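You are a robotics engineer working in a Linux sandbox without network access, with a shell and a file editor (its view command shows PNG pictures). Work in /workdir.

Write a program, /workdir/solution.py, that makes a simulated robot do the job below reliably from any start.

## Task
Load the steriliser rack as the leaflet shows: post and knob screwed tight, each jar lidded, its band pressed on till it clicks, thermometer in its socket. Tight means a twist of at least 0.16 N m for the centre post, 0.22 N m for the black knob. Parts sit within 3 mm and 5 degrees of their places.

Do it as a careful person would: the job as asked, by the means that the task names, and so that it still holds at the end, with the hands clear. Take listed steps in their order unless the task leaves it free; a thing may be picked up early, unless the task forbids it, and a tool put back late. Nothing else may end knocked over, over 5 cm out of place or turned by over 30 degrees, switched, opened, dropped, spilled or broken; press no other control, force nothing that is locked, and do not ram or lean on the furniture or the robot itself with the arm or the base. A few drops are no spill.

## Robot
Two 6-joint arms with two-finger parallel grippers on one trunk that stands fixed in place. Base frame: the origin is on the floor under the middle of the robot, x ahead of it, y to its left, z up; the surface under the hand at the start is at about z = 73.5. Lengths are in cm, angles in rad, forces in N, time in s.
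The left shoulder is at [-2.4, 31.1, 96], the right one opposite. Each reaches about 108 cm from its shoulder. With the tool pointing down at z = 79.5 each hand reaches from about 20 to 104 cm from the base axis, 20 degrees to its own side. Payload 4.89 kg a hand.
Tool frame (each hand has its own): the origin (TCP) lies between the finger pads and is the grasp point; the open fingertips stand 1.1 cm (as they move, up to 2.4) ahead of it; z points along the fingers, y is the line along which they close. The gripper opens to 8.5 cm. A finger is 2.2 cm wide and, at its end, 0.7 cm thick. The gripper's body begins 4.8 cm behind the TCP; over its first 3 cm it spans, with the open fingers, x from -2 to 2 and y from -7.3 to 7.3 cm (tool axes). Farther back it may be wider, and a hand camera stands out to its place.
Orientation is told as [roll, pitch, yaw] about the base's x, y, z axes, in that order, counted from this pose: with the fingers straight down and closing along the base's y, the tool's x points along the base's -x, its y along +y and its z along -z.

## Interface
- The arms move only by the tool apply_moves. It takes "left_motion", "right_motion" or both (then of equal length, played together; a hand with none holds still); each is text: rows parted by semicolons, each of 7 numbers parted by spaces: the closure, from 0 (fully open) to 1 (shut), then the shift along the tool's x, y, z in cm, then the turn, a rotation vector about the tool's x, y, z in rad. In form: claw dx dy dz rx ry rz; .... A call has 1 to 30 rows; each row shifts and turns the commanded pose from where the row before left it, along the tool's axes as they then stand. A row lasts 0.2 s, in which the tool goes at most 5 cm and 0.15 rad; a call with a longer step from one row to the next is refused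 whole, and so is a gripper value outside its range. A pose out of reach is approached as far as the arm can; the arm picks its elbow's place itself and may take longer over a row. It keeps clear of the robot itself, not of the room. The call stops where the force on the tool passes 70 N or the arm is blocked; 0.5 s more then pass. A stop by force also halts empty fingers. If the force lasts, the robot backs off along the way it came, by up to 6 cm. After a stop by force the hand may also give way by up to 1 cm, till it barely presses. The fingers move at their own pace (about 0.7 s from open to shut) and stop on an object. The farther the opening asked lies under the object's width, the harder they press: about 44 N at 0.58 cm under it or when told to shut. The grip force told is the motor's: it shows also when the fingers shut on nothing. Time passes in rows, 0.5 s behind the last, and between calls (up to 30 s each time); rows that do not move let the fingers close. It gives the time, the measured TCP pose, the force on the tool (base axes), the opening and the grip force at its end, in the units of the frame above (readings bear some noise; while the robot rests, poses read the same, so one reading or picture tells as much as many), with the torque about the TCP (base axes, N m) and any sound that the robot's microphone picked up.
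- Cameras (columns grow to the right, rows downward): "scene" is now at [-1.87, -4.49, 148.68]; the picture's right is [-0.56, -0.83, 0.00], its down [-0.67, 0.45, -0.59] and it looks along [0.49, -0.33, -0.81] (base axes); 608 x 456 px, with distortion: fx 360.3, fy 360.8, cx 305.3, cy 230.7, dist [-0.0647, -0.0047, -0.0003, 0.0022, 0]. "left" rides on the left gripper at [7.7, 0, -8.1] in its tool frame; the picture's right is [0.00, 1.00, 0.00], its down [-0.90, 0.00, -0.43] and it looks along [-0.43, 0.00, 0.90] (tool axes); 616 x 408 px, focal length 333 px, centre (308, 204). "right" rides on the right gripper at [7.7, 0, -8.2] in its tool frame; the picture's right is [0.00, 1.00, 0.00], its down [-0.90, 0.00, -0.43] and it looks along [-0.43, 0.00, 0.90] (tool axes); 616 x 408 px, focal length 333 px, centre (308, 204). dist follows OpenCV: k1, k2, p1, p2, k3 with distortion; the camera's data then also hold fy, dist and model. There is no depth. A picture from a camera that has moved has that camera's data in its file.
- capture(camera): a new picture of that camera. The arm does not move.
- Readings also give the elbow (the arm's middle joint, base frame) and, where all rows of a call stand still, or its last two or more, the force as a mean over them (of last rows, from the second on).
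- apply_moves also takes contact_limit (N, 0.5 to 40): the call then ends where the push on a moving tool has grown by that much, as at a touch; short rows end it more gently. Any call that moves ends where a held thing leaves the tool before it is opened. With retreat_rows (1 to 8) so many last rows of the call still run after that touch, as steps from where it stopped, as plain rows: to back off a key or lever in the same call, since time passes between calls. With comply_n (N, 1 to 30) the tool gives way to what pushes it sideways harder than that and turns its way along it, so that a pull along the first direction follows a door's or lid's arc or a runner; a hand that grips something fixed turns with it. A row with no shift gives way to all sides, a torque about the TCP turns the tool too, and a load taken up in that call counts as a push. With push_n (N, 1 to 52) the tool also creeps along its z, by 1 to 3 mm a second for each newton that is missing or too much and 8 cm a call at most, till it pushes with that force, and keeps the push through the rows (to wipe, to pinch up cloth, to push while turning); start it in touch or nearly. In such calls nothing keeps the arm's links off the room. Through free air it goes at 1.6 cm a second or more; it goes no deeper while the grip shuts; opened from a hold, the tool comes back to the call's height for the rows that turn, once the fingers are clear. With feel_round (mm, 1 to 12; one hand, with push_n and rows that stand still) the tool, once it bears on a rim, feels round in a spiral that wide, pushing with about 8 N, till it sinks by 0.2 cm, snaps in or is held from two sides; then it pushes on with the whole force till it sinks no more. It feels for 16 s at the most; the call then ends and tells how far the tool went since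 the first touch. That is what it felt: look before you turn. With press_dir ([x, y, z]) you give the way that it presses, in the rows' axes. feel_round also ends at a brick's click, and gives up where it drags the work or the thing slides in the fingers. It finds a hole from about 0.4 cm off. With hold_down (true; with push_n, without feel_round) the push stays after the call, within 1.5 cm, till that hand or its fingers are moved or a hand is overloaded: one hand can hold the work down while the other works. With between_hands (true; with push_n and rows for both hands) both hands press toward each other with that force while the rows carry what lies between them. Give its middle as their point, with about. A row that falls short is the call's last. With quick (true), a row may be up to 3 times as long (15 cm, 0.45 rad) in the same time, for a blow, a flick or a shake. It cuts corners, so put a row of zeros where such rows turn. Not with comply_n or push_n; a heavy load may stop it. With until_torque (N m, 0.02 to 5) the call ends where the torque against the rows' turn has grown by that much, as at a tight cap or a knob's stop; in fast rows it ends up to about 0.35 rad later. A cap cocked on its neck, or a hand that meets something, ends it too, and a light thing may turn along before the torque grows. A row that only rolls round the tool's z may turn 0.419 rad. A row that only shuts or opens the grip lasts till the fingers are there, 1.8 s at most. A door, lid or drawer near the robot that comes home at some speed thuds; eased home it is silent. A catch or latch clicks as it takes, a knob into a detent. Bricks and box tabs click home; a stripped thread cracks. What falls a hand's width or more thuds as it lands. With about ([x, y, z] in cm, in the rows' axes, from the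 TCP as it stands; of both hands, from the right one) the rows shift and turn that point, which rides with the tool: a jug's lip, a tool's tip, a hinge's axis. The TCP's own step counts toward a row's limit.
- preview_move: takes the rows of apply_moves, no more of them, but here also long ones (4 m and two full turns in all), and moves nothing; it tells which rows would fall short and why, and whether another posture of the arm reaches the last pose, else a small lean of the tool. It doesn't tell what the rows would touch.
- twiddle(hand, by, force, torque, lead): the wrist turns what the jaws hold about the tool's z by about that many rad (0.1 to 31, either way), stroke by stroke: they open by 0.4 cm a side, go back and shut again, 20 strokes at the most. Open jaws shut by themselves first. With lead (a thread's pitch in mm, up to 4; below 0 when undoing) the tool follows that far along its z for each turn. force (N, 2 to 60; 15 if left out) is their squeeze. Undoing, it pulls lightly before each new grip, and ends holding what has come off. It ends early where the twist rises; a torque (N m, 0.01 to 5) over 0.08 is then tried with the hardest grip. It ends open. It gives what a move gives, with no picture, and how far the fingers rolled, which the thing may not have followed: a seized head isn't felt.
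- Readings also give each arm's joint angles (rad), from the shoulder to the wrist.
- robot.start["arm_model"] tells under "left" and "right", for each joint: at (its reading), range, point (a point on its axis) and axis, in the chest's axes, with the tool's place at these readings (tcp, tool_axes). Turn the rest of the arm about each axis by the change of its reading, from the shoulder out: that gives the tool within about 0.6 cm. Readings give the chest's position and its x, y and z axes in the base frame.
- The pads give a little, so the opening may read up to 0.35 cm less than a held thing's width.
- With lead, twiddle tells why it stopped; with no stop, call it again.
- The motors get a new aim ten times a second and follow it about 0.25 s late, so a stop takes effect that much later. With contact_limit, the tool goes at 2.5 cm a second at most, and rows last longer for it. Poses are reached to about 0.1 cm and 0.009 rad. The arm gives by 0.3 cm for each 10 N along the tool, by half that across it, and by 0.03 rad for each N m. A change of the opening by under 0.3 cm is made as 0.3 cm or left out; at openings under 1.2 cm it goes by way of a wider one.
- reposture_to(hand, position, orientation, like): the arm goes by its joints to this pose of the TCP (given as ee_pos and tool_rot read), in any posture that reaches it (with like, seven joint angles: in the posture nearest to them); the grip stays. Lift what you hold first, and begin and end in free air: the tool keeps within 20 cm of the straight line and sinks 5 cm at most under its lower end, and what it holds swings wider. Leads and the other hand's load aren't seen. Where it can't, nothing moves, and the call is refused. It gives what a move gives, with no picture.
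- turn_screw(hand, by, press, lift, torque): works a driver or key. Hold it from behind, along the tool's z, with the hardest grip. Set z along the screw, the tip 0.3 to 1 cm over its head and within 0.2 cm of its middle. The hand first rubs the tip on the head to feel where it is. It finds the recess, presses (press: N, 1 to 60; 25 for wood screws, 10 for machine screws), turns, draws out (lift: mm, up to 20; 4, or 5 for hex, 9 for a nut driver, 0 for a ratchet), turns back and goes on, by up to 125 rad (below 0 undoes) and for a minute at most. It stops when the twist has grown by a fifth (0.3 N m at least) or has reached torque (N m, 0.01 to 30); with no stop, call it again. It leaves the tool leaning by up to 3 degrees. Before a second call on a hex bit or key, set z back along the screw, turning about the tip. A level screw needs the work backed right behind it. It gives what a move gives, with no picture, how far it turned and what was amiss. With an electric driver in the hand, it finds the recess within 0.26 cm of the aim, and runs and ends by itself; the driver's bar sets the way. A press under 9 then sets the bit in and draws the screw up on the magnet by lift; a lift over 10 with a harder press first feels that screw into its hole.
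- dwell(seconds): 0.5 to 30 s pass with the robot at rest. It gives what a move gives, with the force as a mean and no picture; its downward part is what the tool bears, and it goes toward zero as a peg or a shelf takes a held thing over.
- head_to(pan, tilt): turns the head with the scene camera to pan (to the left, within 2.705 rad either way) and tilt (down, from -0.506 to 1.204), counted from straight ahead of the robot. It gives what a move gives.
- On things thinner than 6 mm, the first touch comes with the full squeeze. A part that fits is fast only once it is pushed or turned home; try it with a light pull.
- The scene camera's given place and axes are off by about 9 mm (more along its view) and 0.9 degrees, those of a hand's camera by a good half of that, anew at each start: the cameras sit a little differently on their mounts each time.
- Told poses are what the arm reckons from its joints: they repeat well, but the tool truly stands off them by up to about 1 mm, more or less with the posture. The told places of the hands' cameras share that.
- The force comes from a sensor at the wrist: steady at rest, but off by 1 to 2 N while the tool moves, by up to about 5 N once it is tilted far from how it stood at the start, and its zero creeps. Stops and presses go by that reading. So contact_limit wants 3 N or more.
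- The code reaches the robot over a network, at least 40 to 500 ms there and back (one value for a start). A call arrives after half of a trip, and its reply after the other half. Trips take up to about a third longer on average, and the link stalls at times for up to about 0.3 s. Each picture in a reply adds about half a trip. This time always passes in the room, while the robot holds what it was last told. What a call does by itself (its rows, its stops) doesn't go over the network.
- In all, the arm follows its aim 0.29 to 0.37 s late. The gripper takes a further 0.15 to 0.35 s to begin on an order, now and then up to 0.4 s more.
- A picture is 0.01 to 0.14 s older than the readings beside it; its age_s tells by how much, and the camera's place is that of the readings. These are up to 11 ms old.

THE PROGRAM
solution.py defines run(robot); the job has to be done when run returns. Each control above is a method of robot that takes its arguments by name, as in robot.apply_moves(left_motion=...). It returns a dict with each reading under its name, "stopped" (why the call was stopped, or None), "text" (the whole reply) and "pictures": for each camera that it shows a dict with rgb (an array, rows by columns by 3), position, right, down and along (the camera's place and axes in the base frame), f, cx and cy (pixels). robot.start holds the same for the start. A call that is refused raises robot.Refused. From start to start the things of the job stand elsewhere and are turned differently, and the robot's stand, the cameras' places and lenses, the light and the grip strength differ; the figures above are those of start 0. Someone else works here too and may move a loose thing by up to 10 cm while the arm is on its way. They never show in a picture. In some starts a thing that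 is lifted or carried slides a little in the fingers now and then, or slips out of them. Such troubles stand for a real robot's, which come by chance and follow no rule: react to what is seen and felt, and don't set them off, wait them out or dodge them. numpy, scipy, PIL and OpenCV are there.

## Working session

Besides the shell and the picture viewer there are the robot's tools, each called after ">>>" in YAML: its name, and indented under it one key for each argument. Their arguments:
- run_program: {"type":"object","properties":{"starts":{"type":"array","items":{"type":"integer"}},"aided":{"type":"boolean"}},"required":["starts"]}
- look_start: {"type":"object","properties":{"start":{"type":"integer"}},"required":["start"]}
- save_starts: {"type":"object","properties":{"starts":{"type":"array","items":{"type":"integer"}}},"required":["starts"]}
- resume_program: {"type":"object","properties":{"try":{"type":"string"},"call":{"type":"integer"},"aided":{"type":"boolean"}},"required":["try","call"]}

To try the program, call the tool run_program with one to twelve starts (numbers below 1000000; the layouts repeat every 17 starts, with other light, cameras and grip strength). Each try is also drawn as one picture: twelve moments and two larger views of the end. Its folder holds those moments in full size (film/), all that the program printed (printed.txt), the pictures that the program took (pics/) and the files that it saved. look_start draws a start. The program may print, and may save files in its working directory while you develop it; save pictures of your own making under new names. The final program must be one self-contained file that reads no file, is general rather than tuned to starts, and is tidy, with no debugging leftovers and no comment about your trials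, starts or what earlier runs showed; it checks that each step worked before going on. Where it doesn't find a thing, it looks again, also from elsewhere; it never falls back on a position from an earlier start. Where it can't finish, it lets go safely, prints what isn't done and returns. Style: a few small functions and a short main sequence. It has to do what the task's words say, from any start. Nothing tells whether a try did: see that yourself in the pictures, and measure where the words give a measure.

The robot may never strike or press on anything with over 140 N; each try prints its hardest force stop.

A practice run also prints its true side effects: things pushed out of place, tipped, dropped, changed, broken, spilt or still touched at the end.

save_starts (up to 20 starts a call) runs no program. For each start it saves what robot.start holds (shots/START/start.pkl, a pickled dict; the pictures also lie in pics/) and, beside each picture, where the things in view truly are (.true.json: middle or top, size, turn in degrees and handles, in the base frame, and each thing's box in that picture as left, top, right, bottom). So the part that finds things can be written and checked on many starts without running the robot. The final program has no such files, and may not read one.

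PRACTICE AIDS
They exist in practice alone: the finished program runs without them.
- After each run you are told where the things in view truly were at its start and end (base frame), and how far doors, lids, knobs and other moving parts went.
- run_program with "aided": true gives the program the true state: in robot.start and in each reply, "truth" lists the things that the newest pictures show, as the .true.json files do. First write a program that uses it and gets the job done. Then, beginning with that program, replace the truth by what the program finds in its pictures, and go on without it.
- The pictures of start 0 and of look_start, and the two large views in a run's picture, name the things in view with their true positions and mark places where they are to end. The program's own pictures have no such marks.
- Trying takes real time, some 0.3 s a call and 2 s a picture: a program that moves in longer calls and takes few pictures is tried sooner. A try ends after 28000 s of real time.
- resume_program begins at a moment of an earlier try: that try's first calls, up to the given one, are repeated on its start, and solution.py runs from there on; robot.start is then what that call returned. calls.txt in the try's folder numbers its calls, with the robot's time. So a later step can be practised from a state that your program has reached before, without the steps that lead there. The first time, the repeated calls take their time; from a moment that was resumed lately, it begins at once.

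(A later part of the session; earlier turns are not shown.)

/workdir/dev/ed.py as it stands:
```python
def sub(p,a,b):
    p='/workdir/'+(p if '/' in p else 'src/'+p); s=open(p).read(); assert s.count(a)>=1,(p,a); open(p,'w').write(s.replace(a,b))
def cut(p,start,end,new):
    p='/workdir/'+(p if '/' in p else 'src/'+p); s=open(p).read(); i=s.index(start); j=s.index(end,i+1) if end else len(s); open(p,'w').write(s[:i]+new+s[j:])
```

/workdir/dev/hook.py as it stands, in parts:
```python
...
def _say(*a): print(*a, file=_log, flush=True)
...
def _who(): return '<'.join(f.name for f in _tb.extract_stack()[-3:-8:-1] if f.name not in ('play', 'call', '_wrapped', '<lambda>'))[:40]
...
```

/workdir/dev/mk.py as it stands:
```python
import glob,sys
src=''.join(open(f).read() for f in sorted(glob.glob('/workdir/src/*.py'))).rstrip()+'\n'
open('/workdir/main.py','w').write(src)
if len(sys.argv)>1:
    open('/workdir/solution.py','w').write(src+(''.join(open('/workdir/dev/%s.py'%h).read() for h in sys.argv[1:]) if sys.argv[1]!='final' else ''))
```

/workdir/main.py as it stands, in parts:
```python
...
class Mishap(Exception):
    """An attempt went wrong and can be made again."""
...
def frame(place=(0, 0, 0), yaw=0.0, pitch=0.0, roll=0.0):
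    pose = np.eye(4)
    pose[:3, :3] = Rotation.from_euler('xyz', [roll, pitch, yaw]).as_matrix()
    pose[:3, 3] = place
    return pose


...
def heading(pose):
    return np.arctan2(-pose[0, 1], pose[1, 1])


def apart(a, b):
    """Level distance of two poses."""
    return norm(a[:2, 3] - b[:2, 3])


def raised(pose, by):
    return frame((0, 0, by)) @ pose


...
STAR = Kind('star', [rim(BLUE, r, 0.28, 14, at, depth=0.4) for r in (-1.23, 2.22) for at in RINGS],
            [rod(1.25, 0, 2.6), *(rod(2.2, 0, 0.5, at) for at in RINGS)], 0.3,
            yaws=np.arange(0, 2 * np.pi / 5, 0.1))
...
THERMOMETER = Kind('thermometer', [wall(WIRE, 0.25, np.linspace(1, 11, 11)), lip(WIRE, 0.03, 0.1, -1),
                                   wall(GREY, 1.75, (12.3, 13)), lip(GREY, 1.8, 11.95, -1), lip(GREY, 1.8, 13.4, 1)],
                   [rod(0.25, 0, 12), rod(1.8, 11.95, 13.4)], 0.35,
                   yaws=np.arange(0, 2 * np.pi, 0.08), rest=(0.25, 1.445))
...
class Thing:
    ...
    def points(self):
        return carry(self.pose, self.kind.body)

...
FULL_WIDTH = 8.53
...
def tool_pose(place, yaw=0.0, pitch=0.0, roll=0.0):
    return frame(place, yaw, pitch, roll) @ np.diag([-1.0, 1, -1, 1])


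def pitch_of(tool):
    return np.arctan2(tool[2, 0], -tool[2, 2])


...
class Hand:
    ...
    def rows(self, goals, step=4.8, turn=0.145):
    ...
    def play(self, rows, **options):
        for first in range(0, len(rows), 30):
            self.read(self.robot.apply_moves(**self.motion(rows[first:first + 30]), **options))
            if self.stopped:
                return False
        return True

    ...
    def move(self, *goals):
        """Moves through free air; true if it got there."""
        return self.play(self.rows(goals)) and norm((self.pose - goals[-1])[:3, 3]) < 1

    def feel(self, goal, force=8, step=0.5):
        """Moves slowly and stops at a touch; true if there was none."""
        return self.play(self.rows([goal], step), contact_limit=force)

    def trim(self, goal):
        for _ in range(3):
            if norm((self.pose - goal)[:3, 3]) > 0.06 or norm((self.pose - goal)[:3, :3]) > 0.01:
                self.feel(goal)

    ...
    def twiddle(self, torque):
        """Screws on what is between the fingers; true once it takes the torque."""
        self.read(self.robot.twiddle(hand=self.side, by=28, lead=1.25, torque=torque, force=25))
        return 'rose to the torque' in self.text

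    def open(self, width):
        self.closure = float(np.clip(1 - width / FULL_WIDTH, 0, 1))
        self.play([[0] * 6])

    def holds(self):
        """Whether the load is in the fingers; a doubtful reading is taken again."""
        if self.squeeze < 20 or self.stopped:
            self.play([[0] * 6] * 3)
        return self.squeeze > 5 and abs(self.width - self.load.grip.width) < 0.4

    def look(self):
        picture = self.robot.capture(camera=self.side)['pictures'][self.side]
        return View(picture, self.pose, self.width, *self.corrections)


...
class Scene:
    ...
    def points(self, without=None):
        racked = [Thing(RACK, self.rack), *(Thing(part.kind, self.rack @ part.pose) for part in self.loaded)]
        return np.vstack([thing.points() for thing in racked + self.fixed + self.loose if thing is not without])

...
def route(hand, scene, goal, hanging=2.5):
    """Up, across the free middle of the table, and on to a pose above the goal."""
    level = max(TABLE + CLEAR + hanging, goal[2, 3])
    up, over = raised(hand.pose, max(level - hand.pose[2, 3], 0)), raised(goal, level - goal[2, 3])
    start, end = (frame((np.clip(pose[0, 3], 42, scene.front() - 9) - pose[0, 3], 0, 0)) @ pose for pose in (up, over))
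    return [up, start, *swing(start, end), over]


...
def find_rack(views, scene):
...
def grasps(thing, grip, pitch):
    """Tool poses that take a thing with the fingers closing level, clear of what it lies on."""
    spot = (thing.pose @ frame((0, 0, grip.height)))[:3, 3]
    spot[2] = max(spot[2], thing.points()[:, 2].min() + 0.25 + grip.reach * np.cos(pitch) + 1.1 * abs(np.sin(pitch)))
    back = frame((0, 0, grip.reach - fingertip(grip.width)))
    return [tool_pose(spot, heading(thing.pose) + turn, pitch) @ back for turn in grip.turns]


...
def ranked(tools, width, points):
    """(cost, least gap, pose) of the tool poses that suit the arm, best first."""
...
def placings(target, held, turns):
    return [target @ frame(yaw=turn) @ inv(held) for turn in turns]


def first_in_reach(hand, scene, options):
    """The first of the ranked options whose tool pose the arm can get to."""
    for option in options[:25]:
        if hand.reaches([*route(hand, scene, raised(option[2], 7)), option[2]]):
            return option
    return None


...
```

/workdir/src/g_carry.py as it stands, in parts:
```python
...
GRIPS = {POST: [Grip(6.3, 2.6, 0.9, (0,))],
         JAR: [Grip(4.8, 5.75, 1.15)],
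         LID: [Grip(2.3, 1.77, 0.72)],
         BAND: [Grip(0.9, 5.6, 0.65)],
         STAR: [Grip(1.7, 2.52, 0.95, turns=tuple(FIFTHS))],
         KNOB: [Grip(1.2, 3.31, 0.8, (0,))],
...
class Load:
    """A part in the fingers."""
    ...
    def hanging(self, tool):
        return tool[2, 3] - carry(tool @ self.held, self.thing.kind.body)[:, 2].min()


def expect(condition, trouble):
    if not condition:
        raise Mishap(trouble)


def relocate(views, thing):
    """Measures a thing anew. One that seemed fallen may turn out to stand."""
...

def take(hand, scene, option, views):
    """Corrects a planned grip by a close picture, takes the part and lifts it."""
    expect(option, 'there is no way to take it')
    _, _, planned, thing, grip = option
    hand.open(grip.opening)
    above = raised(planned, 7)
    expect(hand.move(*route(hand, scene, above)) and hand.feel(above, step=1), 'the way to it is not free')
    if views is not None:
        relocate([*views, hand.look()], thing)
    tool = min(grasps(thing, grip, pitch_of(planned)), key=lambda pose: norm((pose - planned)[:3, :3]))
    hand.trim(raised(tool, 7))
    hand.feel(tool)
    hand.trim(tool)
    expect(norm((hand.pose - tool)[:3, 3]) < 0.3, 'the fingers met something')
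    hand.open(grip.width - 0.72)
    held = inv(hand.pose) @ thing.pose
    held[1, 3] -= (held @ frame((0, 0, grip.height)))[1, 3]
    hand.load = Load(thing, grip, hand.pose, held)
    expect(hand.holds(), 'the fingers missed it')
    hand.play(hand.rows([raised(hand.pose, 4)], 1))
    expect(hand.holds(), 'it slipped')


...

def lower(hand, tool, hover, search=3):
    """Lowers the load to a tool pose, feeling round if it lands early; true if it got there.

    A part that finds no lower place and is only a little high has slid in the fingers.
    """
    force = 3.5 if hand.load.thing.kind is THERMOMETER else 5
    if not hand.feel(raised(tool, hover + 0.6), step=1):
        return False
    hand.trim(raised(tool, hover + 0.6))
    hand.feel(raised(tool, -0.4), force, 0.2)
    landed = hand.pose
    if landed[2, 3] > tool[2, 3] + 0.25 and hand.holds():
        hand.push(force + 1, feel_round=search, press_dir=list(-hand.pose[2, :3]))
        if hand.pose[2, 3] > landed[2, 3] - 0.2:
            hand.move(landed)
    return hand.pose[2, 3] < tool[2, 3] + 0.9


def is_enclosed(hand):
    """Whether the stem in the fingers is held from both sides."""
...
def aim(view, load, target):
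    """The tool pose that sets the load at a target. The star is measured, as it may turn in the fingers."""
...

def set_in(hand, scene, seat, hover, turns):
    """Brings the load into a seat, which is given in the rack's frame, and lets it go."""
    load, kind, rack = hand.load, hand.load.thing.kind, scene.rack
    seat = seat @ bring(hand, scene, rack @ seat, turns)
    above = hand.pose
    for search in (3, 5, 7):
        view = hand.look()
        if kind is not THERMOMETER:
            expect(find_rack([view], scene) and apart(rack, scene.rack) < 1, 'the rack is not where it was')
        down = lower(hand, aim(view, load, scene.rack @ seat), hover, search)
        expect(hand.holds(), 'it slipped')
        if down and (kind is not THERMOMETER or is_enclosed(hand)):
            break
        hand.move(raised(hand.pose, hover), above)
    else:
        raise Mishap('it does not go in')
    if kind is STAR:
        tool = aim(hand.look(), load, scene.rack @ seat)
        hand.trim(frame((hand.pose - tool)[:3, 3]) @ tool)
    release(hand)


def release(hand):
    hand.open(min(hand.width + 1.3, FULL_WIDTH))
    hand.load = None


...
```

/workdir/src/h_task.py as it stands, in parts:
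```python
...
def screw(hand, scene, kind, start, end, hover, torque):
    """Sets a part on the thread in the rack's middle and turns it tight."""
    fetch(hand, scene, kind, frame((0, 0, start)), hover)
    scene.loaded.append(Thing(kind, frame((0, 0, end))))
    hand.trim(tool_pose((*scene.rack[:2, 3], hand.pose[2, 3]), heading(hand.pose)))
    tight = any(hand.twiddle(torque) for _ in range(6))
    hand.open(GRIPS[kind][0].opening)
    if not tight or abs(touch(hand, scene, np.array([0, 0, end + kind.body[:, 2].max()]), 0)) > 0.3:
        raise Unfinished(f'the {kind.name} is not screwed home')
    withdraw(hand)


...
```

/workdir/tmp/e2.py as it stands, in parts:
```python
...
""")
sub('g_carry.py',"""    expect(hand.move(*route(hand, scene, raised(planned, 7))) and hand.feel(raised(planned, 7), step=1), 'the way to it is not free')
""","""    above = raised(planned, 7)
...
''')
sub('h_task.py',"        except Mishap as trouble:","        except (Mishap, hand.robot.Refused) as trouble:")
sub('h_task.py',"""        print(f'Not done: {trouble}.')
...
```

>>> run_program:
  starts: [100,101,102,103,104,105,106,107,108,109,110,111]

```text
start 100: the program ran to its end; ended at 1295 s after 579 calls; force stops 0; side effects: none; picture: runs/024_start100/film.png
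truly, at the start (base frame, cm): steriliser rack middle [57.3, -40.5, 76.3], turned -82.0 degrees; jar of cherries middle [36.8, -54.5, 77.2], turned 178.0 degrees; jar of cherries middle [41.1, -22.6, 77.2], turned -112.0 degrees; jar of cherries middle [66.6, 10.6, 77.2], turned 106.0 degrees; jar of cherries middle [57.6, 15.5, 77.2], turned 81.0 degrees; jar of cherries middle [32.2, -3.6, 77.2], turned -158.0 degrees; glass lid middle [61.5, -58.5, 75.0], turned -10.0 degrees; glass lid middle [26.5, -56.1, 75.0], turned -176.0 degrees; glass lid middle [64.3, -87.2, 75.0], turned -151.0 degrees; glass lid middle [46.9, -77.8, 75.0], turned 87.0 degrees; glass lid middle [49.2, -85.1, 75.0], turned 99.0 degrees; blue hold-down star middle [58.4, -7.5, 74.8], turned -52.0 degrees; dial thermometer middle [66.5, -69.1, 75.3], turned -46.0 degrees; centre post middle [62.0, -66.8, 80.9], turned -92.0 degrees; brass band middle [51.7, -59.1, 74.3], turned -97.0 degrees; brass band middle [50.1, -94.9, 74.3], turned 59.0 degrees
truly, at the end (base frame, cm): steriliser rack middle [57.3, -40.5, 76.3], turned -82.0 degrees; jar of cherries middle [63.9, -39.6, 78.4], turned -167.0 degrees; jar of cherries middle [51.5, -37.3, 78.4], turned -113.0 degrees; jar of cherries middle [52.6, -45.1, 78.4], turned -9.0 degrees; jar of cherries middle [60.2, -46.5, 78.4], turned -26.0 degrees; jar of cherries middle [58.4, -33.9, 78.4], turned 92.0 degrees; glass lid middle [63.9, -39.6, 83.0], turned 5.0 degrees; glass lid middle [60.3, -46.5, 83.0], turned -123.0 degrees; glass lid middle [52.6, -45.1, 83.0], turned -106.0 degrees; glass lid middle [51.5, -37.3, 83.0], turned 124.0 degrees; glass lid middle [58.5, -33.9, 83.0], turned -174.0 degrees; blue hold-down star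 middle [57.9, -40.4, 84.5], turned -82.0 degrees; dial thermometer middle [48.0, -41.7, 81.4], turned -73.0 degrees; centre post middle [57.3, -40.5, 80.9], turned -61.0 degrees; brass band middle [60.2, -46.5, 82.4], turned -134.0 degrees; brass band middle [63.9, -39.6, 82.4], turned 125.0 degrees
The rack is loaded.

start 101: the program ran to its end; ended at 1319 s after 594 calls; force stops 0; side effects: none; picture: runs/024_start101/film.png
truly, at the start (base frame, cm): steriliser rack middle [53.6, -51.0, 76.3], turned -90.0 degrees; jar of cherries middle [45.1, -32.1, 77.2], turned -94.0 degrees; jar of cherries middle [36.1, -28.2, 77.2], turned -19.0 degrees; jar of cherries middle [31.4, -43.0, 77.2], turned -113.0 degrees; jar of cherries middle [41.0, -1.8, 77.2], turned -96.0 degrees; jar of cherries middle [55.2, -28.8, 77.2], turned -61.0 degrees; glass lid middle [36.9, -53.9, 75.0], turned -149.0 degrees; glass lid middle [48.7, -96.4, 75.0], turned -105.0 degrees; glass lid middle [44.0, -69.6, 75.0], turned -11.0 degrees; glass lid middle [61.5, -94.4, 75.0], turned 111.0 degrees; glass lid middle [50.5, -105.7, 75.0], turned 55.0 degrees; blue hold-down star middle [55.2, -11.5, 74.8], turned 87.0 degrees; dial thermometer middle [60.1, -97.0, 75.4], turned -1.0 degrees; centre post middle [63.7, -75.7, 80.9], turned -82.0 degrees; brass band middle [54.0, -67.3, 74.3], turned -48.0 degrees; brass band middle [53.9, -76.2, 74.3], turned -90.0 degrees
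truly, at the end (base frame, cm): steriliser rack middle [53.6, -51.0, 76.3], turned -90.0 degrees; jar of cherries middle [48.3, -47.1, 78.4], turned -86.0 degrees; jar of cherries middle [55.6, -44.7, 78.4], turned -102.0 degrees; jar of cherries middle [55.6, -57.2, 78.4], turned -144.0 degrees; jar of cherries middle [48.3, -54.9, 78.4], turned 129.0 degrees; jar of cherries middle [60.2, -51.0, 78.4], turned -98.0 degrees; glass lid middle [55.6, -57.2, 83.0], turned -134.0 degrees; glass lid middle [48.4, -54.9, 83.0], turned -53.0 degrees; glass lid middle [60.2, -51.1, 83.0], turned 19.0 degrees; glass lid middle [55.6, -44.7, 83.0], turned 113.0 degrees; glass lid middle [48.3, -47.1, 83.0], turned 100.0 degrees; blue hold-down star middle [53.9, -50.4, 84.5], turned -18.0 degrees; dial thermometer middle [44.5, -51.1, 81.4], turned 169.0 degrees; centre post middle [53.6, -51.0, 80.9], turned -64.0 degrees; brass band middle [48.3, -54.9, 82.4], turned -78.0 degrees; brass band middle [55.6, -57.2, 82.4], turned -37.0 degrees
The rack is loaded.

start 102: the program ran to its end; ended at 522 s after 329 calls; force stops 0; side effects: none; picture: runs/024_start102/film.png
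truly, at the start (base frame, cm): steriliser rack middle [54.6, -42.6, 76.3], turned -89.0 degrees; jar of cherries middle [46.4, -18.6, 77.2], turned -171.0 degrees; jar of cherries middle [53.2, 9.3, 77.2], turned -92.0 degrees; jar of cherries middle [39.6, 1.1, 77.2], turned 177.0 degrees; jar of cherries middle [31.0, -7.3, 77.2], turned -101.0 degrees; jar of cherries middle [57.4, -23.2, 77.2], turned -19.0 degrees; glass lid middle [46.0, -73.7, 75.0], turned 56.0 degrees; glass lid middle [37.3, -52.8, 75.0], turned 122.0 degrees; glass lid middle [56.0, -58.2, 75.0], turned 55.0 degrees; glass lid middle [34.9, -75.8, 75.0], turned 149.0 degrees; glass lid middle [49.6, -85.8, 75.0], turned 4.0 degrees; blue hold-down star middle [60.7, -7.5, 74.8], turned 95.0 degrees; dial thermometer middle [36.5, -63.8, 74.6], turned -97.0 degrees; centre post middle [62.2, -65.8, 80.9], turned -90.0 degrees; brass band middle [31.6, -35.2, 74.3], turned -106.0 degrees; brass band middle [54.5, -70.7, 74.3], turned -101.0 degrees
truly, at the end (base frame, cm): steriliser rack middle [54.6, -42.6, 76.3], turned -89.0 degrees; jar of cherries middle [46.4, -18.6, 77.2], turned -171.0 degrees; jar of cherries middle [53.2, 9.3, 77.2], turned -92.0 degrees; jar of cherries middle [39.6, 1.1, 77.2], turned 177.0 degrees; jar of cherries middle [31.0, -7.3, 77.2], turned -101.0 degrees; jar of cherries middle [57.4, -23.2, 77.2], turned -19.0 degrees; glass lid middle [56.0, -58.2, 75.0], turned 55.0 degrees; glass lid middle [34.9, -75.8, 75.0], turned 149.0 degrees; glass lid middle [49.6, -85.8, 75.0], turned 4.0 degrees; blue hold-down star middle [60.7, -7.5, 74.8], turned 95.0 degrees; centre post middle [54.6, -42.6, 81.4], turned -59.0 degrees; brass band middle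 [31.6, -35.2, 74.3], turned -106.0 degrees; brass band middle [54.5, -70.7, 74.3], turned -101.0 degrees; brass band middle [33.0, -94.9, 74.3], turned -156.0 degrees; brass band middle [62.4, -85.5, 74.3], turned -112.0 degrees; brass band middle [65.3, 7.8, 74.3], turned 11.0 degrees
post: it slipped
post: it is not to be seen
post: it is not where it was
post: it is not to be seen
post: it is not where it was
post: it is not where it was
post: it is not where it was
post: it is not where it was
Not done: the post is not in its place. Still to be loaded: star, jar, lid, band, post, knob, thermometer.

start 103: the program ran to its end; ended at 1267 s after 633 calls; force stops 0; side effects: none; picture: runs/024_start103/film.png
truly, at the start (base frame, cm): steriliser rack middle [67.9, -44.9, 76.3], turned 178.0 degrees; jar of cherries middle [52.1, -29.5, 77.2], turned -171.0 degrees; jar of cherries middle [40.6, -23.6, 77.2], turned 53.0 degrees; jar of cherries middle [52.6, -13.1, 77.2], turned -36.0 degrees; jar of cherries middle [42.7, -9.0, 77.2], turned -50.0 degrees; jar of cherries middle [65.2, -29.0, 77.2], turned -98.0 degrees; glass lid middle [72.4, -93.2, 75.0], turned -95.0 degrees; glass lid middle [64.2, -79.9, 75.0], turned -39.0 degrees; glass lid middle [43.0, -93.0, 75.0], turned 127.0 degrees; glass lid middle [43.0, -76.9, 75.0], turned 24.0 degrees; glass lid middle [52.9, -82.4, 75.0], turned 2.0 degrees; blue hold-down star middle [70.0, -12.1, 74.8], turned -54.0 degrees; dial thermometer middle [56.5, -74.1, 74.6], turned 57.0 degrees; centre post middle [74.3, -70.2, 80.9], turned -87.0 degrees; brass band middle [37.1, -56.1, 74.3], turned -165.0 degrees; brass band middle [62.4, -61.1, 74.3], turned 96.0 degrees
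truly, at the end (base frame, cm): steriliser rack middle [67.9, -44.9, 76.3], turned 178.0 degrees; jar of cherries middle [74.2, -47.2, 78.4], turned -151.0 degrees; jar of cherries middle [67.6, -51.5, 78.4], turned 118.0 degrees; jar of cherries middle [72.0, -39.8, 78.4], turned -143.0 degrees; jar of cherries middle [64.3, -39.5, 78.4], turned -82.0 degrees; jar of cherries middle [61.6, -46.7, 78.4], turned -40.0 degrees; glass lid middle [64.3, -39.5, 83.0], turned -60.0 degrees; glass lid middle [61.6, -46.8, 83.0], turned -18.0 degrees; glass lid middle [74.2, -47.2, 83.0], turned 177.0 degrees; glass lid middle [72.0, -39.9, 83.0], turned 88.0 degrees; glass lid middle [67.6, -51.6, 83.0], turned 8.0 degrees; blue hold-down star middle [67.9, -45.6, 84.5], turned 178.0 degrees; dial thermometer middle [68.3, -35.8, 81.4], turned 2.0 degrees; centre post middle [67.9, -44.9, 80.9], turned -63.0 degrees; brass band middle [74.2, -47.2, 82.4], turned -137.0 degrees; brass band middle [61.6, -46.7, 82.4], turned 75.0 degrees
band: the fingers missed it
The rack is loaded.

start 104: the program ran to its end; ended at 1261 s after 552 calls; force stops 0; side effects: none; picture: runs/024_start104/film.png
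truly, at the start (base frame, cm): steriliser rack middle [58.6, -51.0, 76.3], turned -90.0 degrees; jar of cherries middle [42.5, -42.0, 77.2], turned 115.0 degrees; jar of cherries middle [39.7, -32.3, 77.2], turned 2.0 degrees; jar of cherries middle [43.7, -22.4, 77.2], turned -98.0 degrees; jar of cherries middle [37.5, -11.5, 77.2], turned 77.0 degrees; jar of cherries middle [71.5, -34.1, 77.2], turned -96.0 degrees; glass lid middle [41.8, -57.1, 75.0], turned -6.0 degrees; glass lid middle [70.2, -93.7, 75.0], turned -134.0 degrees; glass lid middle [40.7, -66.2, 75.0], turned 58.0 degrees; glass lid middle [38.9, -78.5, 75.0], turned 78.0 degrees; glass lid middle [47.7, -103.9, 75.0], turned -90.0 degrees; blue hold-down star middle [61.4, -16.9, 74.8], turned -46.0 degrees; dial thermometer middle [45.1, -71.5, 74.6], turned -32.0 degrees; centre post middle [67.2, -75.8, 80.9], turned -90.0 degrees; brass band middle [67.0, -67.6, 74.3], turned -148.0 degrees; brass band middle [55.0, -80.0, 74.3], turned -74.0 degrees
truly, at the end (base frame, cm): steriliser rack middle [58.6, -51.0, 76.3], turned -90.0 degrees; jar of cherries middle [53.4, -47.0, 78.4], turned 137.0 degrees; jar of cherries middle [60.7, -57.3, 78.4], turned -64.0 degrees; jar of cherries middle [53.4, -54.8, 78.4], turned 150.0 degrees; jar of cherries middle [65.2, -50.9, 78.4], turned 10.0 degrees; jar of cherries middle [60.7, -44.7, 78.4], turned -171.0 degrees; glass lid middle [53.4, -47.0, 83.0], turned 17.0 degrees; glass lid middle [53.4, -54.9, 83.0], turned -95.0 degrees; glass lid middle [65.3, -50.9, 83.0], turned 87.0 degrees; glass lid middle [60.8, -57.3, 83.0], turned 175.0 degrees; glass lid middle [60.7, -44.7, 83.0], turned 0.0 degrees; blue hold-down star middle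 [59.3, -50.9, 84.5], turned -91.0 degrees; dial thermometer middle [49.3, -51.0, 81.4], turned 61.0 degrees; centre post middle [58.6, -51.0, 80.9], turned -71.0 degrees; brass band middle [60.7, -57.3, 82.4], turned -125.0 degrees; brass band middle [60.7, -44.7, 82.4], turned -127.0 degrees
The rack is loaded.

start 105: the program ran to its end; ended at 1658 s after 726 calls; force stops 0; side effects: none; picture: runs/024_start105/film.png
truly, at the start (base frame, cm): steriliser rack middle [55.1, -39.5, 76.3], turned -90.0 degrees; jar of cherries middle [35.8, -46.3, 77.2], turned -13.0 degrees; jar of cherries middle [45.9, -13.1, 77.2], turned -113.0 degrees; jar of cherries middle [38.5, -28.2, 77.2], turned 180.0 degrees; jar of cherries middle [32.5, -19.5, 77.2], turned 107.0 degrees; jar of cherries middle [56.5, -23.5, 77.2], turned -94.0 degrees; glass lid middle [36.6, -71.6, 75.0], turned -173.0 degrees; glass lid middle [55.6, -90.0, 75.0], turned -113.0 degrees; glass lid middle [64.5, -56.6, 75.0], turned 9.0 degrees; glass lid middle [38.9, -57.7, 75.0], turned -143.0 degrees; glass lid middle [24.5, -77.8, 75.0], turned -143.0 degrees; blue hold-down star middle [60.0, -7.1, 74.8], turned -54.0 degrees; dial thermometer middle [46.9, -81.2, 74.6], turned -131.0 degrees; centre post middle [62.7, -65.7, 80.9], turned -88.0 degrees; brass band middle [56.6, -56.3, 74.3], turned -100.0 degrees; brass band middle [65.5, -88.8, 74.3], turned 70.0 degrees
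truly, at the end (base frame, cm): steriliser rack middle [55.1, -39.5, 76.3], turned -91.0 degrees; jar of cherries middle [57.4, -33.2, 78.4], turned -59.0 degrees; jar of cherries middle [61.8, -39.6, 78.4], turned -173.0 degrees; jar of cherries middle [50.0, -35.5, 78.4], turned 174.0 degrees; jar of cherries middle [49.8, -43.3, 78.4], turned -61.0 degrees; jar of cherries middle [57.1, -45.8, 78.4], turned 141.0 degrees; glass lid middle [50.0, -35.4, 83.0], turned -122.0 degrees; glass lid middle [49.8, -43.3, 83.0], turned -69.0 degrees; glass lid middle [57.2, -45.8, 83.0], turned -34.0 degrees; glass lid middle [57.4, -33.3, 83.0], turned -78.0 degrees; glass lid middle [61.8, -39.6, 83.0], turned -65.0 degrees; blue hold-down star middle [55.8, -39.5, 84.5], turned -91.0 degrees; dial thermometer middle [45.8, -39.3, 81.4], turned 104.0 degrees; centre post middle [55.1, -39.5, 80.9], turned -59.0 degrees; brass band middle [57.1, -45.8, 82.4], turned -116.0 degrees; brass band middle [57.4, -33.2, 82.4], turned -178.0 degrees
jar: it slipped
jar: it slipped
The rack is loaded.

start 106: the program ran to its end; ended at 1219 s after 588 calls; force stops 0; side effects: none; picture: runs/024_start106/film.png
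truly, at the start (base frame, cm): steriliser rack middle [53.6, -41.0, 76.3], turned -90.0 degrees; jar of cherries middle [31.3, -25.5, 77.2], turned 80.0 degrees; jar of cherries middle [46.1, -15.1, 77.2], turned -110.0 degrees; jar of cherries middle [25.8, -3.4, 77.2], turned 158.0 degrees; jar of cherries middle [39.0, 7.4, 77.2], turned 73.0 degrees; jar of cherries middle [49.8, -23.9, 77.2], turned -83.0 degrees; glass lid middle [34.7, -65.7, 75.0], turned -103.0 degrees; glass lid middle [63.9, -60.6, 75.0], turned -89.0 degrees; glass lid middle [25.5, -88.6, 75.0], turned -80.0 degrees; glass lid middle [45.6, -69.9, 75.0], turned 125.0 degrees; glass lid middle [38.9, -90.9, 75.0], turned -164.0 degrees; blue hold-down star middle [60.0, -7.1, 74.8], turned -54.0 degrees; dial thermometer middle [52.2, -65.3, 74.6], turned -167.0 degrees; centre post middle [62.4, -68.3, 80.9], turned -83.0 degrees; brass band middle [37.3, -45.4, 74.3], turned 173.0 degrees; brass band middle [31.3, -75.8, 74.3], turned 176.0 degrees
truly, at the end (base frame, cm): steriliser rack middle [53.6, -41.0, 76.3], turned -92.0 degrees; jar of cherries middle [55.8, -34.7, 78.4], turned -13.0 degrees; jar of cherries middle [55.5, -47.3, 78.4], turned 165.0 degrees; jar of cherries middle [60.2, -41.2, 78.4], turned 77.0 degrees; jar of cherries middle [48.4, -36.9, 78.4], turned 26.0 degrees; jar of cherries middle [48.2, -44.6, 78.4], turned -160.0 degrees; glass lid middle [55.8, -34.7, 83.0], turned -25.0 degrees; glass lid middle [55.4, -47.4, 83.0], turned -144.0 degrees; glass lid middle [60.2, -41.2, 83.0], turned -8.0 degrees; glass lid middle [48.2, -44.6, 83.0], turned 169.0 degrees; glass lid middle [48.4, -36.8, 83.0], turned -110.0 degrees; blue hold-down star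 middle [54.2, -41.0, 84.5], turned -92.0 degrees; dial thermometer middle [44.3, -40.6, 81.4], turned -35.0 degrees; centre post middle [53.6, -41.0, 80.9], turned -57.0 degrees; brass band middle [48.2, -44.6, 82.4], turned -137.0 degrees; brass band middle [48.4, -36.9, 82.4], turned -141.0 degrees
The rack is loaded.

start 107: the program ran to its end; ended at 1541 s after 604 calls; force stops 0; side effects: none; picture: runs/024_start107/film.png
truly, at the start (base frame, cm): steriliser rack middle [51.7, -46.8, 76.3], turned 3.0 degrees; jar of cherries middle [49.1, -30.6, 77.2], turned -75.0 degrees; jar of cherries middle [39.5, -17.8, 77.2], turned -175.0 degrees; jar of cherries middle [70.0, -32.8, 77.2], turned 179.0 degrees; jar of cherries middle [29.8, -0.8, 77.2], turned 125.0 degrees; jar of cherries middle [59.8, -30.5, 77.2], turned -90.0 degrees; glass lid middle [49.5, -83.2, 75.0], turned 114.0 degrees; glass lid middle [59.0, -98.5, 75.0], turned 146.0 degrees; glass lid middle [70.0, -93.5, 75.0], turned -164.0 degrees; glass lid middle [49.4, -91.1, 75.0], turned 18.0 degrees; glass lid middle [29.4, -82.6, 75.0], turned 143.0 degrees; blue hold-down star middle [61.0, -10.8, 74.8], turned -57.0 degrees; dial thermometer middle [66.4, -79.9, 75.1], turned 75.0 degrees; centre post middle [67.2, -70.8, 80.9], turned -90.0 degrees; brass band middle [32.2, -69.5, 74.3], turned 27.0 degrees; brass band middle [62.1, -62.5, 74.3], turned -98.0 degrees
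truly, at the end (base frame, cm): steriliser rack middle [51.7, -46.8, 76.3], turned 3.0 degrees; jar of cherries middle [57.9, -44.5, 78.4], turned -13.0 degrees; jar of cherries middle [45.3, -45.2, 78.4], turned 172.0 degrees; jar of cherries middle [55.9, -52.1, 78.4], turned -178.0 degrees; jar of cherries middle [51.4, -40.3, 78.4], turned 17.0 degrees; jar of cherries middle [48.1, -52.4, 78.4], turned -178.0 degrees; glass lid middle [57.9, -44.5, 83.0], turned 155.0 degrees; glass lid middle [48.2, -52.4, 83.0], turned -145.0 degrees; glass lid middle [55.9, -52.1, 83.0], turned -148.0 degrees; glass lid middle [51.5, -40.3, 83.0], turned 36.0 degrees; glass lid middle [45.3, -45.1, 83.0], turned -170.0 degrees; blue hold-down star middle [52.2, -46.6, 84.5], turned -69.0 degrees; dial thermometer middle [52.2, -56.1, 81.4], turned 8.0 degrees; centre post middle [51.7, -46.8, 80.9], turned -65.0 degrees; brass band middle [51.4, -40.3, 82.4], turned 8.0 degrees; brass band middle [57.9, -44.5, 82.4], turned 152.0 degrees
The rack is loaded.

start 108: the program ran to its end; ended at 1252 s after 584 calls; force stops 0; side effects: none; picture: runs/024_start108/film.png
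truly, at the start (base frame, cm): steriliser rack middle [58.6, -46.0, 76.3], turned -90.0 degrees; jar of cherries middle [41.9, -33.6, 77.2], turned -147.0 degrees; jar of cherries middle [43.0, -23.7, 77.2], turned -52.0 degrees; jar of cherries middle [47.5, -10.7, 77.2], turned 157.0 degrees; jar of cherries middle [36.8, -2.5, 77.2], turned 36.0 degrees; jar of cherries middle [67.4, -28.8, 77.2], turned 12.0 degrees; glass lid middle [51.3, -93.5, 75.0], turned -178.0 degrees; glass lid middle [50.9, -82.9, 75.0], turned -80.0 degrees; glass lid middle [58.7, -85.8, 75.0], turned 90.0 degrees; glass lid middle [53.0, -101.1, 75.0], turned -79.0 degrees; glass lid middle [30.4, -92.3, 75.0], turned -4.0 degrees; blue hold-down star middle [64.7, -12.1, 74.8], turned -52.0 degrees; dial thermometer middle [44.6, -58.5, 74.6], turned -31.0 degrees; centre post middle [69.3, -72.3, 80.9], turned -89.0 degrees; brass band middle [46.2, -74.4, 74.3], turned 108.0 degrees; brass band middle [64.1, -62.4, 74.3], turned 62.0 degrees
truly, at the end (base frame, cm): steriliser rack middle [58.6, -46.0, 76.3], turned -90.0 degrees; jar of cherries middle [60.8, -52.2, 78.4], turned 153.0 degrees; jar of cherries middle [53.4, -49.9, 78.4], turned 178.0 degrees; jar of cherries middle [60.7, -39.7, 78.4], turned 53.0 degrees; jar of cherries middle [53.4, -42.1, 78.4], turned -6.0 degrees; jar of cherries middle [65.3, -46.0, 78.4], turned -25.0 degrees; glass lid middle [65.3, -46.0, 83.0], turned -134.0 degrees; glass lid middle [53.4, -42.1, 83.0], turned -42.0 degrees; glass lid middle [60.8, -52.2, 83.0], turned 64.0 degrees; glass lid middle [60.8, -39.6, 83.0], turned 6.0 degrees; glass lid middle [53.4, -49.9, 83.0], turned 66.0 degrees; blue hold-down star middle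 [59.3, -46.0, 84.5], turned -90.0 degrees; dial thermometer middle [49.3, -46.0, 81.4], turned -13.0 degrees; centre post middle [58.6, -46.0, 80.9], turned -68.0 degrees; brass band middle [53.4, -49.9, 82.4], turned -163.0 degrees; brass band middle [60.8, -52.2, 82.4], turned 91.0 degrees
lid: it slipped
The rack is loaded.

start 109: the program ran to its end; ended at 1476 s after 606 calls; force stops 0; side effects: none; picture: runs/024_start109/film.png
truly, at the start (base frame, cm): steriliser rack middle [53.8, -40.8, 76.3], turned -89.0 degrees; jar of cherries middle [51.5, -24.5, 77.2], turned 123.0 degrees; jar of cherries middle [34.1, -5.4, 77.2], turned -125.0 degrees; jar of cherries middle [44.4, -3.0, 77.2], turned -76.0 degrees; jar of cherries middle [28.9, 5.4, 77.2], turned -61.0 degrees; jar of cherries middle [36.2, -22.1, 77.2], turned -110.0 degrees; glass lid middle [34.3, -42.6, 75.0], turned 13.0 degrees; glass lid middle [28.6, -66.4, 75.0], turned 94.0 degrees; glass lid middle [46.2, -82.7, 75.0], turned 65.0 degrees; glass lid middle [39.7, -64.6, 75.0], turned 35.0 degrees; glass lid middle [47.3, -93.5, 75.0], turned -124.0 degrees; blue hold-down star middle [60.0, -7.1, 74.8], turned -54.0 degrees; dial thermometer middle [36.0, -59.7, 74.6], turned -7.0 degrees; centre post middle [56.9, -68.3, 80.9], turned -103.0 degrees; brass band middle [28.7, -77.1, 74.3], turned -101.0 degrees; brass band middle [47.9, -59.5, 74.3], turned 8.0 degrees
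truly, at the end (base frame, cm): steriliser rack middle [53.8, -40.8, 76.3], turned -89.0 degrees; jar of cherries middle [55.9, -47.0, 78.4], turned 94.0 degrees; jar of cherries middle [48.5, -44.7, 78.4], turned 101.0 degrees; jar of cherries middle [60.4, -40.8, 78.4], turned -143.0 degrees; jar of cherries middle [48.5, -37.0, 78.4], turned -113.0 degrees; jar of cherries middle [55.7, -34.4, 78.4], turned 154.0 degrees; glass lid middle [56.0, -47.1, 83.0], turned 30.0 degrees; glass lid middle [48.4, -37.0, 83.0], turned 117.0 degrees; glass lid middle [55.7, -34.5, 83.0], turned 150.0 degrees; glass lid middle [48.5, -44.7, 83.0], turned 13.0 degrees; glass lid middle [60.5, -40.8, 83.0], turned -78.0 degrees; blue hold-down star middle [54.0, -41.4, 84.5], turned -164.0 degrees; dial thermometer middle [44.4, -40.9, 81.4], turned 60.0 degrees; centre post middle [53.8, -40.8, 80.9], turned -70.0 degrees; brass band middle [48.5, -37.0, 82.4], turned -56.0 degrees; brass band middle [55.9, -47.0, 82.4], turned -21.0 degrees
lid: the fingers missed it
The rack is loaded.

start 110: the program ran to its end; ended at 1306 s after 593 calls; force stops 0; side effects: none; picture: runs/024_start110/film.png
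truly, at the start (base frame, cm): steriliser rack middle [53.6, -41.0, 76.3], turned -90.0 degrees; jar of cherries middle [36.6, -21.8, 77.2], turned -106.0 degrees; jar of cherries middle [45.8, -4.0, 77.2], turned -145.0 degrees; jar of cherries middle [51.7, -24.0, 77.2], turned -143.0 degrees; jar of cherries middle [45.9, 6.6, 77.2], turned -31.0 degrees; jar of cherries middle [63.5, -21.9, 77.2], turned 31.0 degrees; glass lid middle [33.9, -36.7, 75.0], turned -8.0 degrees; glass lid middle [28.2, -58.5, 75.0], turned -160.0 degrees; glass lid middle [66.2, -56.1, 75.0], turned -87.0 degrees; glass lid middle [47.6, -74.1, 75.0], turned 163.0 degrees; blue hold-down star middle [60.7, -5.6, 74.8], turned -93.0 degrees; dial thermometer middle [63.8, -79.6, 74.6], turned 1.0 degrees; centre post middle [65.2, -65.4, 80.9], turned -118.0 degrees; brass band middle [48.8, -58.1, 74.3], turned -94.0 degrees; brass band middle [65.2, -94.4, 74.3], turned 91.0 degrees; brass band middle [38.1, -62.8, 74.3], turned 51.0 degrees
truly, at the end (base frame, cm): steriliser rack middle [53.6, -41.0, 76.3], turned -90.0 degrees; jar of cherries middle [55.7, -34.7, 78.4], turned 156.0 degrees; jar of cherries middle [48.3, -44.9, 78.4], turned -93.0 degrees; jar of cherries middle [55.7, -47.2, 78.4], turned 179.0 degrees; jar of cherries middle [48.3, -37.1, 78.4], turned -68.0 degrees; jar of cherries middle [60.3, -41.0, 78.4], turned -11.0 degrees; glass lid middle [55.7, -47.2, 83.0], turned -17.0 degrees; glass lid middle [48.3, -44.9, 83.0], turned -92.0 degrees; glass lid middle [55.7, -34.6, 83.0], turned -54.0 degrees; glass lid middle [48.4, -37.1, 83.0], turned -79.0 degrees; glass lid middle [60.3, -40.9, 83.0], turned -160.0 degrees; blue hold-down star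 middle [53.8, -41.6, 84.5], turned -162.0 degrees; dial thermometer middle [44.2, -41.0, 81.4], turned -64.0 degrees; centre post middle [53.6, -41.0, 80.9], turned -92.0 degrees; brass band middle [55.7, -47.2, 82.4], turned -109.0 degrees; brass band middle [60.3, -41.0, 82.4], turned 144.0 degrees
The rack is loaded.

start 111: the program ran to its end; ended at 1352 s after 641 calls; force stops 0; side effects: none; picture: runs/024_start111/film.png
truly, at the start (base frame, cm): steriliser rack middle [63.6, -46.0, 76.3], turned -90.0 degrees; jar of cherries middle [46.9, -12.8, 77.2], turned -100.0 degrees; jar of cherries middle [55.6, -17.8, 77.2], turned -103.0 degrees; jar of cherries middle [61.4, -29.3, 77.2], turned -138.0 degrees; jar of cherries middle [41.1, 6.8, 77.2], turned -150.0 degrees; jar of cherries middle [72.7, -29.9, 77.2], turned 174.0 degrees; glass lid middle [44.2, -33.9, 75.0], turned -149.0 degrees; glass lid middle [45.6, -43.8, 75.0], turned 91.0 degrees; glass lid middle [61.1, -62.8, 75.0], turned -36.0 degrees; glass lid middle [47.6, -94.5, 75.0], turned 36.0 degrees; glass lid middle [59.1, -94.4, 75.0], turned 161.0 degrees; blue hold-down star middle [70.0, -12.1, 74.8], turned -54.0 degrees; dial thermometer middle [77.7, -51.7, 74.6], turned 151.0 degrees; centre post middle [72.0, -71.4, 80.9], turned -99.0 degrees; brass band middle [73.1, -62.6, 74.3], turned -138.0 degrees; brass band middle [56.1, -71.8, 74.3], turned -169.0 degrees
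truly, at the end (base frame, cm): steriliser rack middle [63.6, -46.0, 76.3], turned -90.0 degrees; jar of cherries middle [58.4, -49.8, 78.4], turned 140.0 degrees; jar of cherries middle [58.4, -42.1, 78.4], turned -118.0 degrees; jar of cherries middle [65.6, -52.2, 78.4], turned -176.0 degrees; jar of cherries middle [65.7, -39.6, 78.4], turned 83.0 degrees; jar of cherries middle [70.2, -45.9, 78.4], turned 136.0 degrees; glass lid middle [65.7, -39.5, 83.0], turned -125.0 degrees; glass lid middle [70.2, -45.9, 83.0], turned 99.0 degrees; glass lid middle [65.7, -52.2, 83.0], turned -35.0 degrees; glass lid middle [58.4, -49.8, 83.0], turned 94.0 degrees; glass lid middle [58.5, -42.1, 83.0], turned -162.0 degrees; blue hold-down star middle [64.3, -45.9, 84.5], turned -90.0 degrees; dial thermometer middle [54.3, -45.9, 81.4], turned -9.0 degrees; centre post middle [63.6, -46.0, 80.9], turned -65.0 degrees; brass band middle [65.6, -52.2, 82.4], turned -128.0 degrees; brass band middle [70.2, -45.9, 82.4], turned -123.0 degrees
thermometer: it slipped
The rack is loaded.
```

```bash
cd /workdir; cp solution.py tmp/sol_024.py; sed -n 50,82p runs/024_start102/calls.txt | cut -c1-200 | tr '\n' ';'; ls runs/024_start102/pics | head -50 | tr '\n' ' '; cat runs/024_start102/printed.txt | head -3
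```

```text
50 80.5 s apply_moves;51 82.6 s apply_moves;52 84.3 s apply_moves;53 84.4 s preview_move;54 87.3 s apply_moves;55 87.4 s capture;56 91.7 s apply_moves;57 93.0 s apply_moves;58 94.3 s apply_moves;59 95.6 s apply_moves;60 96.7 s apply_moves;61 96.8 s preview_move;62 99.6 s apply_moves;63 99.7 s capture;64 99.8 s preview_move;65 102.7 s apply_moves;66 102.8 s capture;67 102.9 s preview_move;68 105.8 s apply_moves;69 105.8 s capture;70 106.0 s preview_move;71 106.0 s preview_move;72 107.9 s apply_moves;73 108.0 s capture;74 108.1 s preview_move;75 110.8 s apply_moves;76 110.9 s capture;77 111.0 s preview_move;78 111.0 s preview_move;79 114.6 s apply_moves;80 114.7 s capture;81 141.5 s apply_moves;82 142.4 s apply_moves;000_left.json 000_left.png 000_right.json 000_right.png 000_scene.json 000_scene.png 004_right.json 004_right.png 008_right.json 008_right.png 011_right.json 011_right.png 016_right.json 016_right.png 019_right.json 019_right.png 025_right.json 025_right.png 027_right.json 027_right.png 029_right.json 029_right.png 032_right.json 032_right.png 034_right.json 034_right.png 036_right.json 036_right.png 039_right.json 039_right.png 043_right.json 043_right.png 047_right.json 047_right.png 050_right.json 050_right.png 056_right.json 056_right.png 065_right.json 065_right.png 075_right.json 075_right.png 078_right.json 078_right.png 082_right.json 082_right.png 086_right.json 086_right.png 089_right.json 089_right.png post: it slipped
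post: it is not to be seen
post: it is not where it was
```

View /workdir/runs/024_start102/film.png

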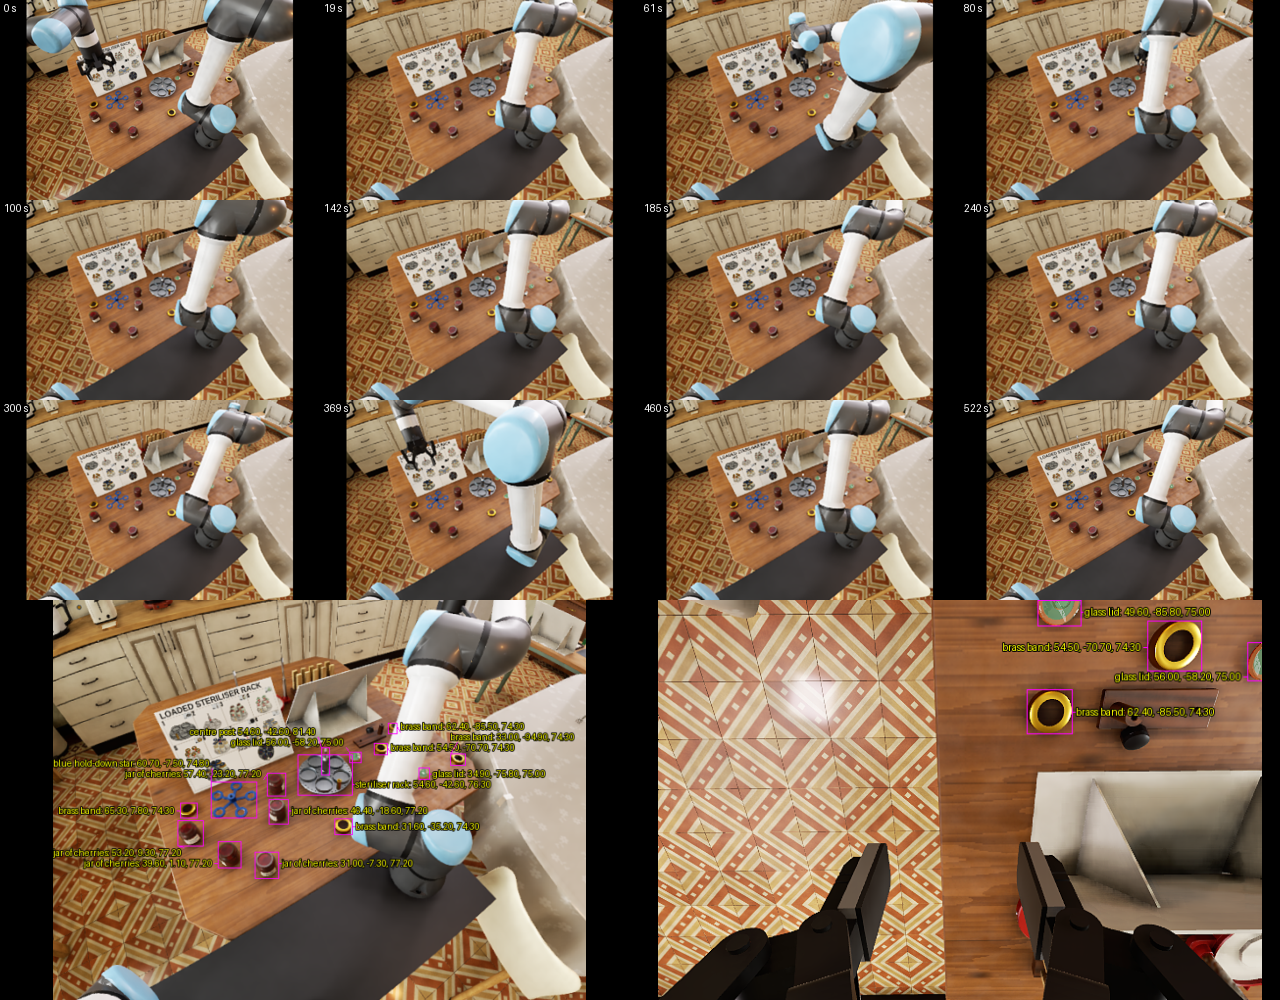

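```bash
cd /workdir && cat > tmp/e3.py <<'E'
import sys; sys.path.insert(0,'/workdir/dev')
from ed import *
cut('g_carry.py','def take(','def lower(','''def grasp(hand, thing, grip, like):
    """Comes down on a thing and shuts the fingers on it, turned as near to the pose `like` as can be."""
    tool = min(grasps(thing, grip, pitch_of(like)), key=lambda pose: norm((pose - like)[:3, :3]))
    hand.trim(raised(tool, (hand.pose - tool)[2, 3]))
    hand.feel(tool)
    hand.trim(tool)
    expect(norm((hand.pose - tool)[:3, 3]) < 0.3, 'the fingers met something')
    hand.open(grip.width - 0.72)
    held = inv(hand.pose) @ thing.pose
    held[1, 3] -= (held @ frame((0, 0, grip.height)))[1, 3]
    hand.load = Load(thing, grip, hand.pose, held)
    expect(hand.holds(), 'the fingers missed it')


def take(hand, scene, option, views):
    """Corrects a planned grip by a close picture, takes the part and lifts it."""
    expect(option, 'there is no way to take it')
    _, _, planned, thing, grip = option
    hand.open(grip.opening)
    above = raised(planned, 7)
    expect(hand.move(*route(hand, scene, above)) and hand.feel(above, step=1), 'the way to it is not free')
    if views is not None:
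        relocate([*views, hand.look()], thing)
    grasp(hand, thing, grip, planned)
    hand.play(hand.rows([raised(hand.pose, 4)], 1))
    expect(hand.holds(), 'it slipped')


def bring(hand, scene, target, turns):
    """Carries the load to above a target; gives the turn of the part that suits the hand."""
    load = hand.load
    others = scene.points(without=load.thing)
    option = first_in_reach(hand, scene, ranked(placings(target, load.held, turns), load.grip.opening, others))
    expect(option, 'its place is out of reach')
    path = route(hand, scene, option[2], load.hanging(option[2]))
    hand.move(*path)
    expect(norm((hand.pose - path[-1])[:3, 3]) < 1, 'the way to its place is not free' if hand.holds() else 'it slipped')
    return inv(target) @ option[2] @ load.held


''')
cut('g_carry.py','def set_in(','def release(','''def set_in(hand, scene, seat, hover, turns):
    """Brings the load into a seat, which is given in the rack's frame, and lets it go.

    A part that slips right over its seat may drop into it, so the caller checks the seat in any case.
    """
    load, kind, rack = hand.load, hand.load.thing.kind, scene.rack
    seat = seat @ bring(hand, scene, rack @ seat, turns)
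    above = hand.pose
    for search in (3, 5, 7):
        view = hand.look()
        if kind is not THERMOMETER:
            expect(find_rack([view], scene) and apart(rack, scene.rack) < 1, 'the rack is not where it was')
        down = hand.holds() and lower(hand, aim(view, load, scene.rack @ seat), hover, search)
        if not hand.holds():
            print(f'{kind.name}: it slipped over its place')
            return release(hand)
        if down and kind is STAR:
            tool = aim(hand.look(), load, scene.rack @ seat)
            hand.trim(frame((hand.pose - tool)[:3, 3]) @ tool)
        if down and (kind is not THERMOMETER or is_enclosed(hand)):
            return release(hand)
        hand.move(raised(hand.pose, hover), above)
    raise Mishap('it does not go in')


''')
sub('g_carry.py','''    hand.open(min(hand.width + 1.3, FULL_WIDTH))
    hand.load = None
''','''    hand.open(max(hand.width, hand.load.grip.width if hand.load else 0) + 1.3)
    hand.load = None
''')
sub('h_task.py','''    scene.loaded.append(Thing(kind, frame((0, 0, end))))
    hand.trim(tool_pose((*scene.rack[:2, 3], hand.pose[2, 3]), heading(hand.pose)))
    tight = any(hand.twiddle(torque) for _ in range(6))
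    hand.open(GRIPS[kind][0].opening)
''','''    grasp(hand, Thing(kind, scene.rack @ frame((0, 0, start))), GRIPS[kind][0], hand.pose)
    scene.loaded.append(Thing(kind, frame((0, 0, end))))
    tight = any(hand.twiddle(torque) for _ in range(6))
    release(hand)
''')
E
python tmp/e3.py; cat > dev/exp2.py <<'E'

_lower = lower; _done = set(); _rng = np.random.default_rng(int(_time.time() * 1000) % 100000)
def lower(hand, tool, hover, search=3):
    k = hand.load.thing.kind
    if 'set_in' in _who() and (k not in _done or (k.count > 1 and _rng.random() < 0.15)):
        _done.add(k)
        top = (hand.pose - tool)[2, 3]
        h = _rng.uniform(min(hover, top), top) if _rng.random() < 0.6 else top
        _say('   EXP drop', k.name, 'from %.1f' % h)
        print('EXP drop', k.name, 'from %.1f' % h)
        hand.feel(raised(tool, h), step=1)
        c = hand.closure; hand.open(hand.width + 0.5); hand.closure = c; hand.play([[0] * 6])
        return False
    return _lower(hand, tool, hover, search)
E
python dev/mk.py hook exp2; awk 'length>120{print FILENAME":"FNR":"$0}' src/*.py; python -c "import solution"
```

```text
src/g_carry.py:87:    expect(norm((hand.pose - path[-1])[:3, 3]) < 1, 'the way to its place is not free' if hand.holds() else 'it slipped')
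```

```bash
cd /workdir && python - <<'E'
import sys; sys.path.insert(0,'/workdir/dev')
from ed import *
sub('g_carry.py','''    expect(norm((hand.pose - path[-1])[:3, 3]) < 1, 'the way to its place is not free' if hand.holds() else 'it slipped')
''','''    arrived = norm((hand.pose - path[-1])[:3, 3]) < 1
    expect(arrived, 'the way to its place is not free' if hand.holds() else 'it slipped')
''')
E
python dev/mk.py hook exp2; python -c "import solution"
```

```text
(no output)
```

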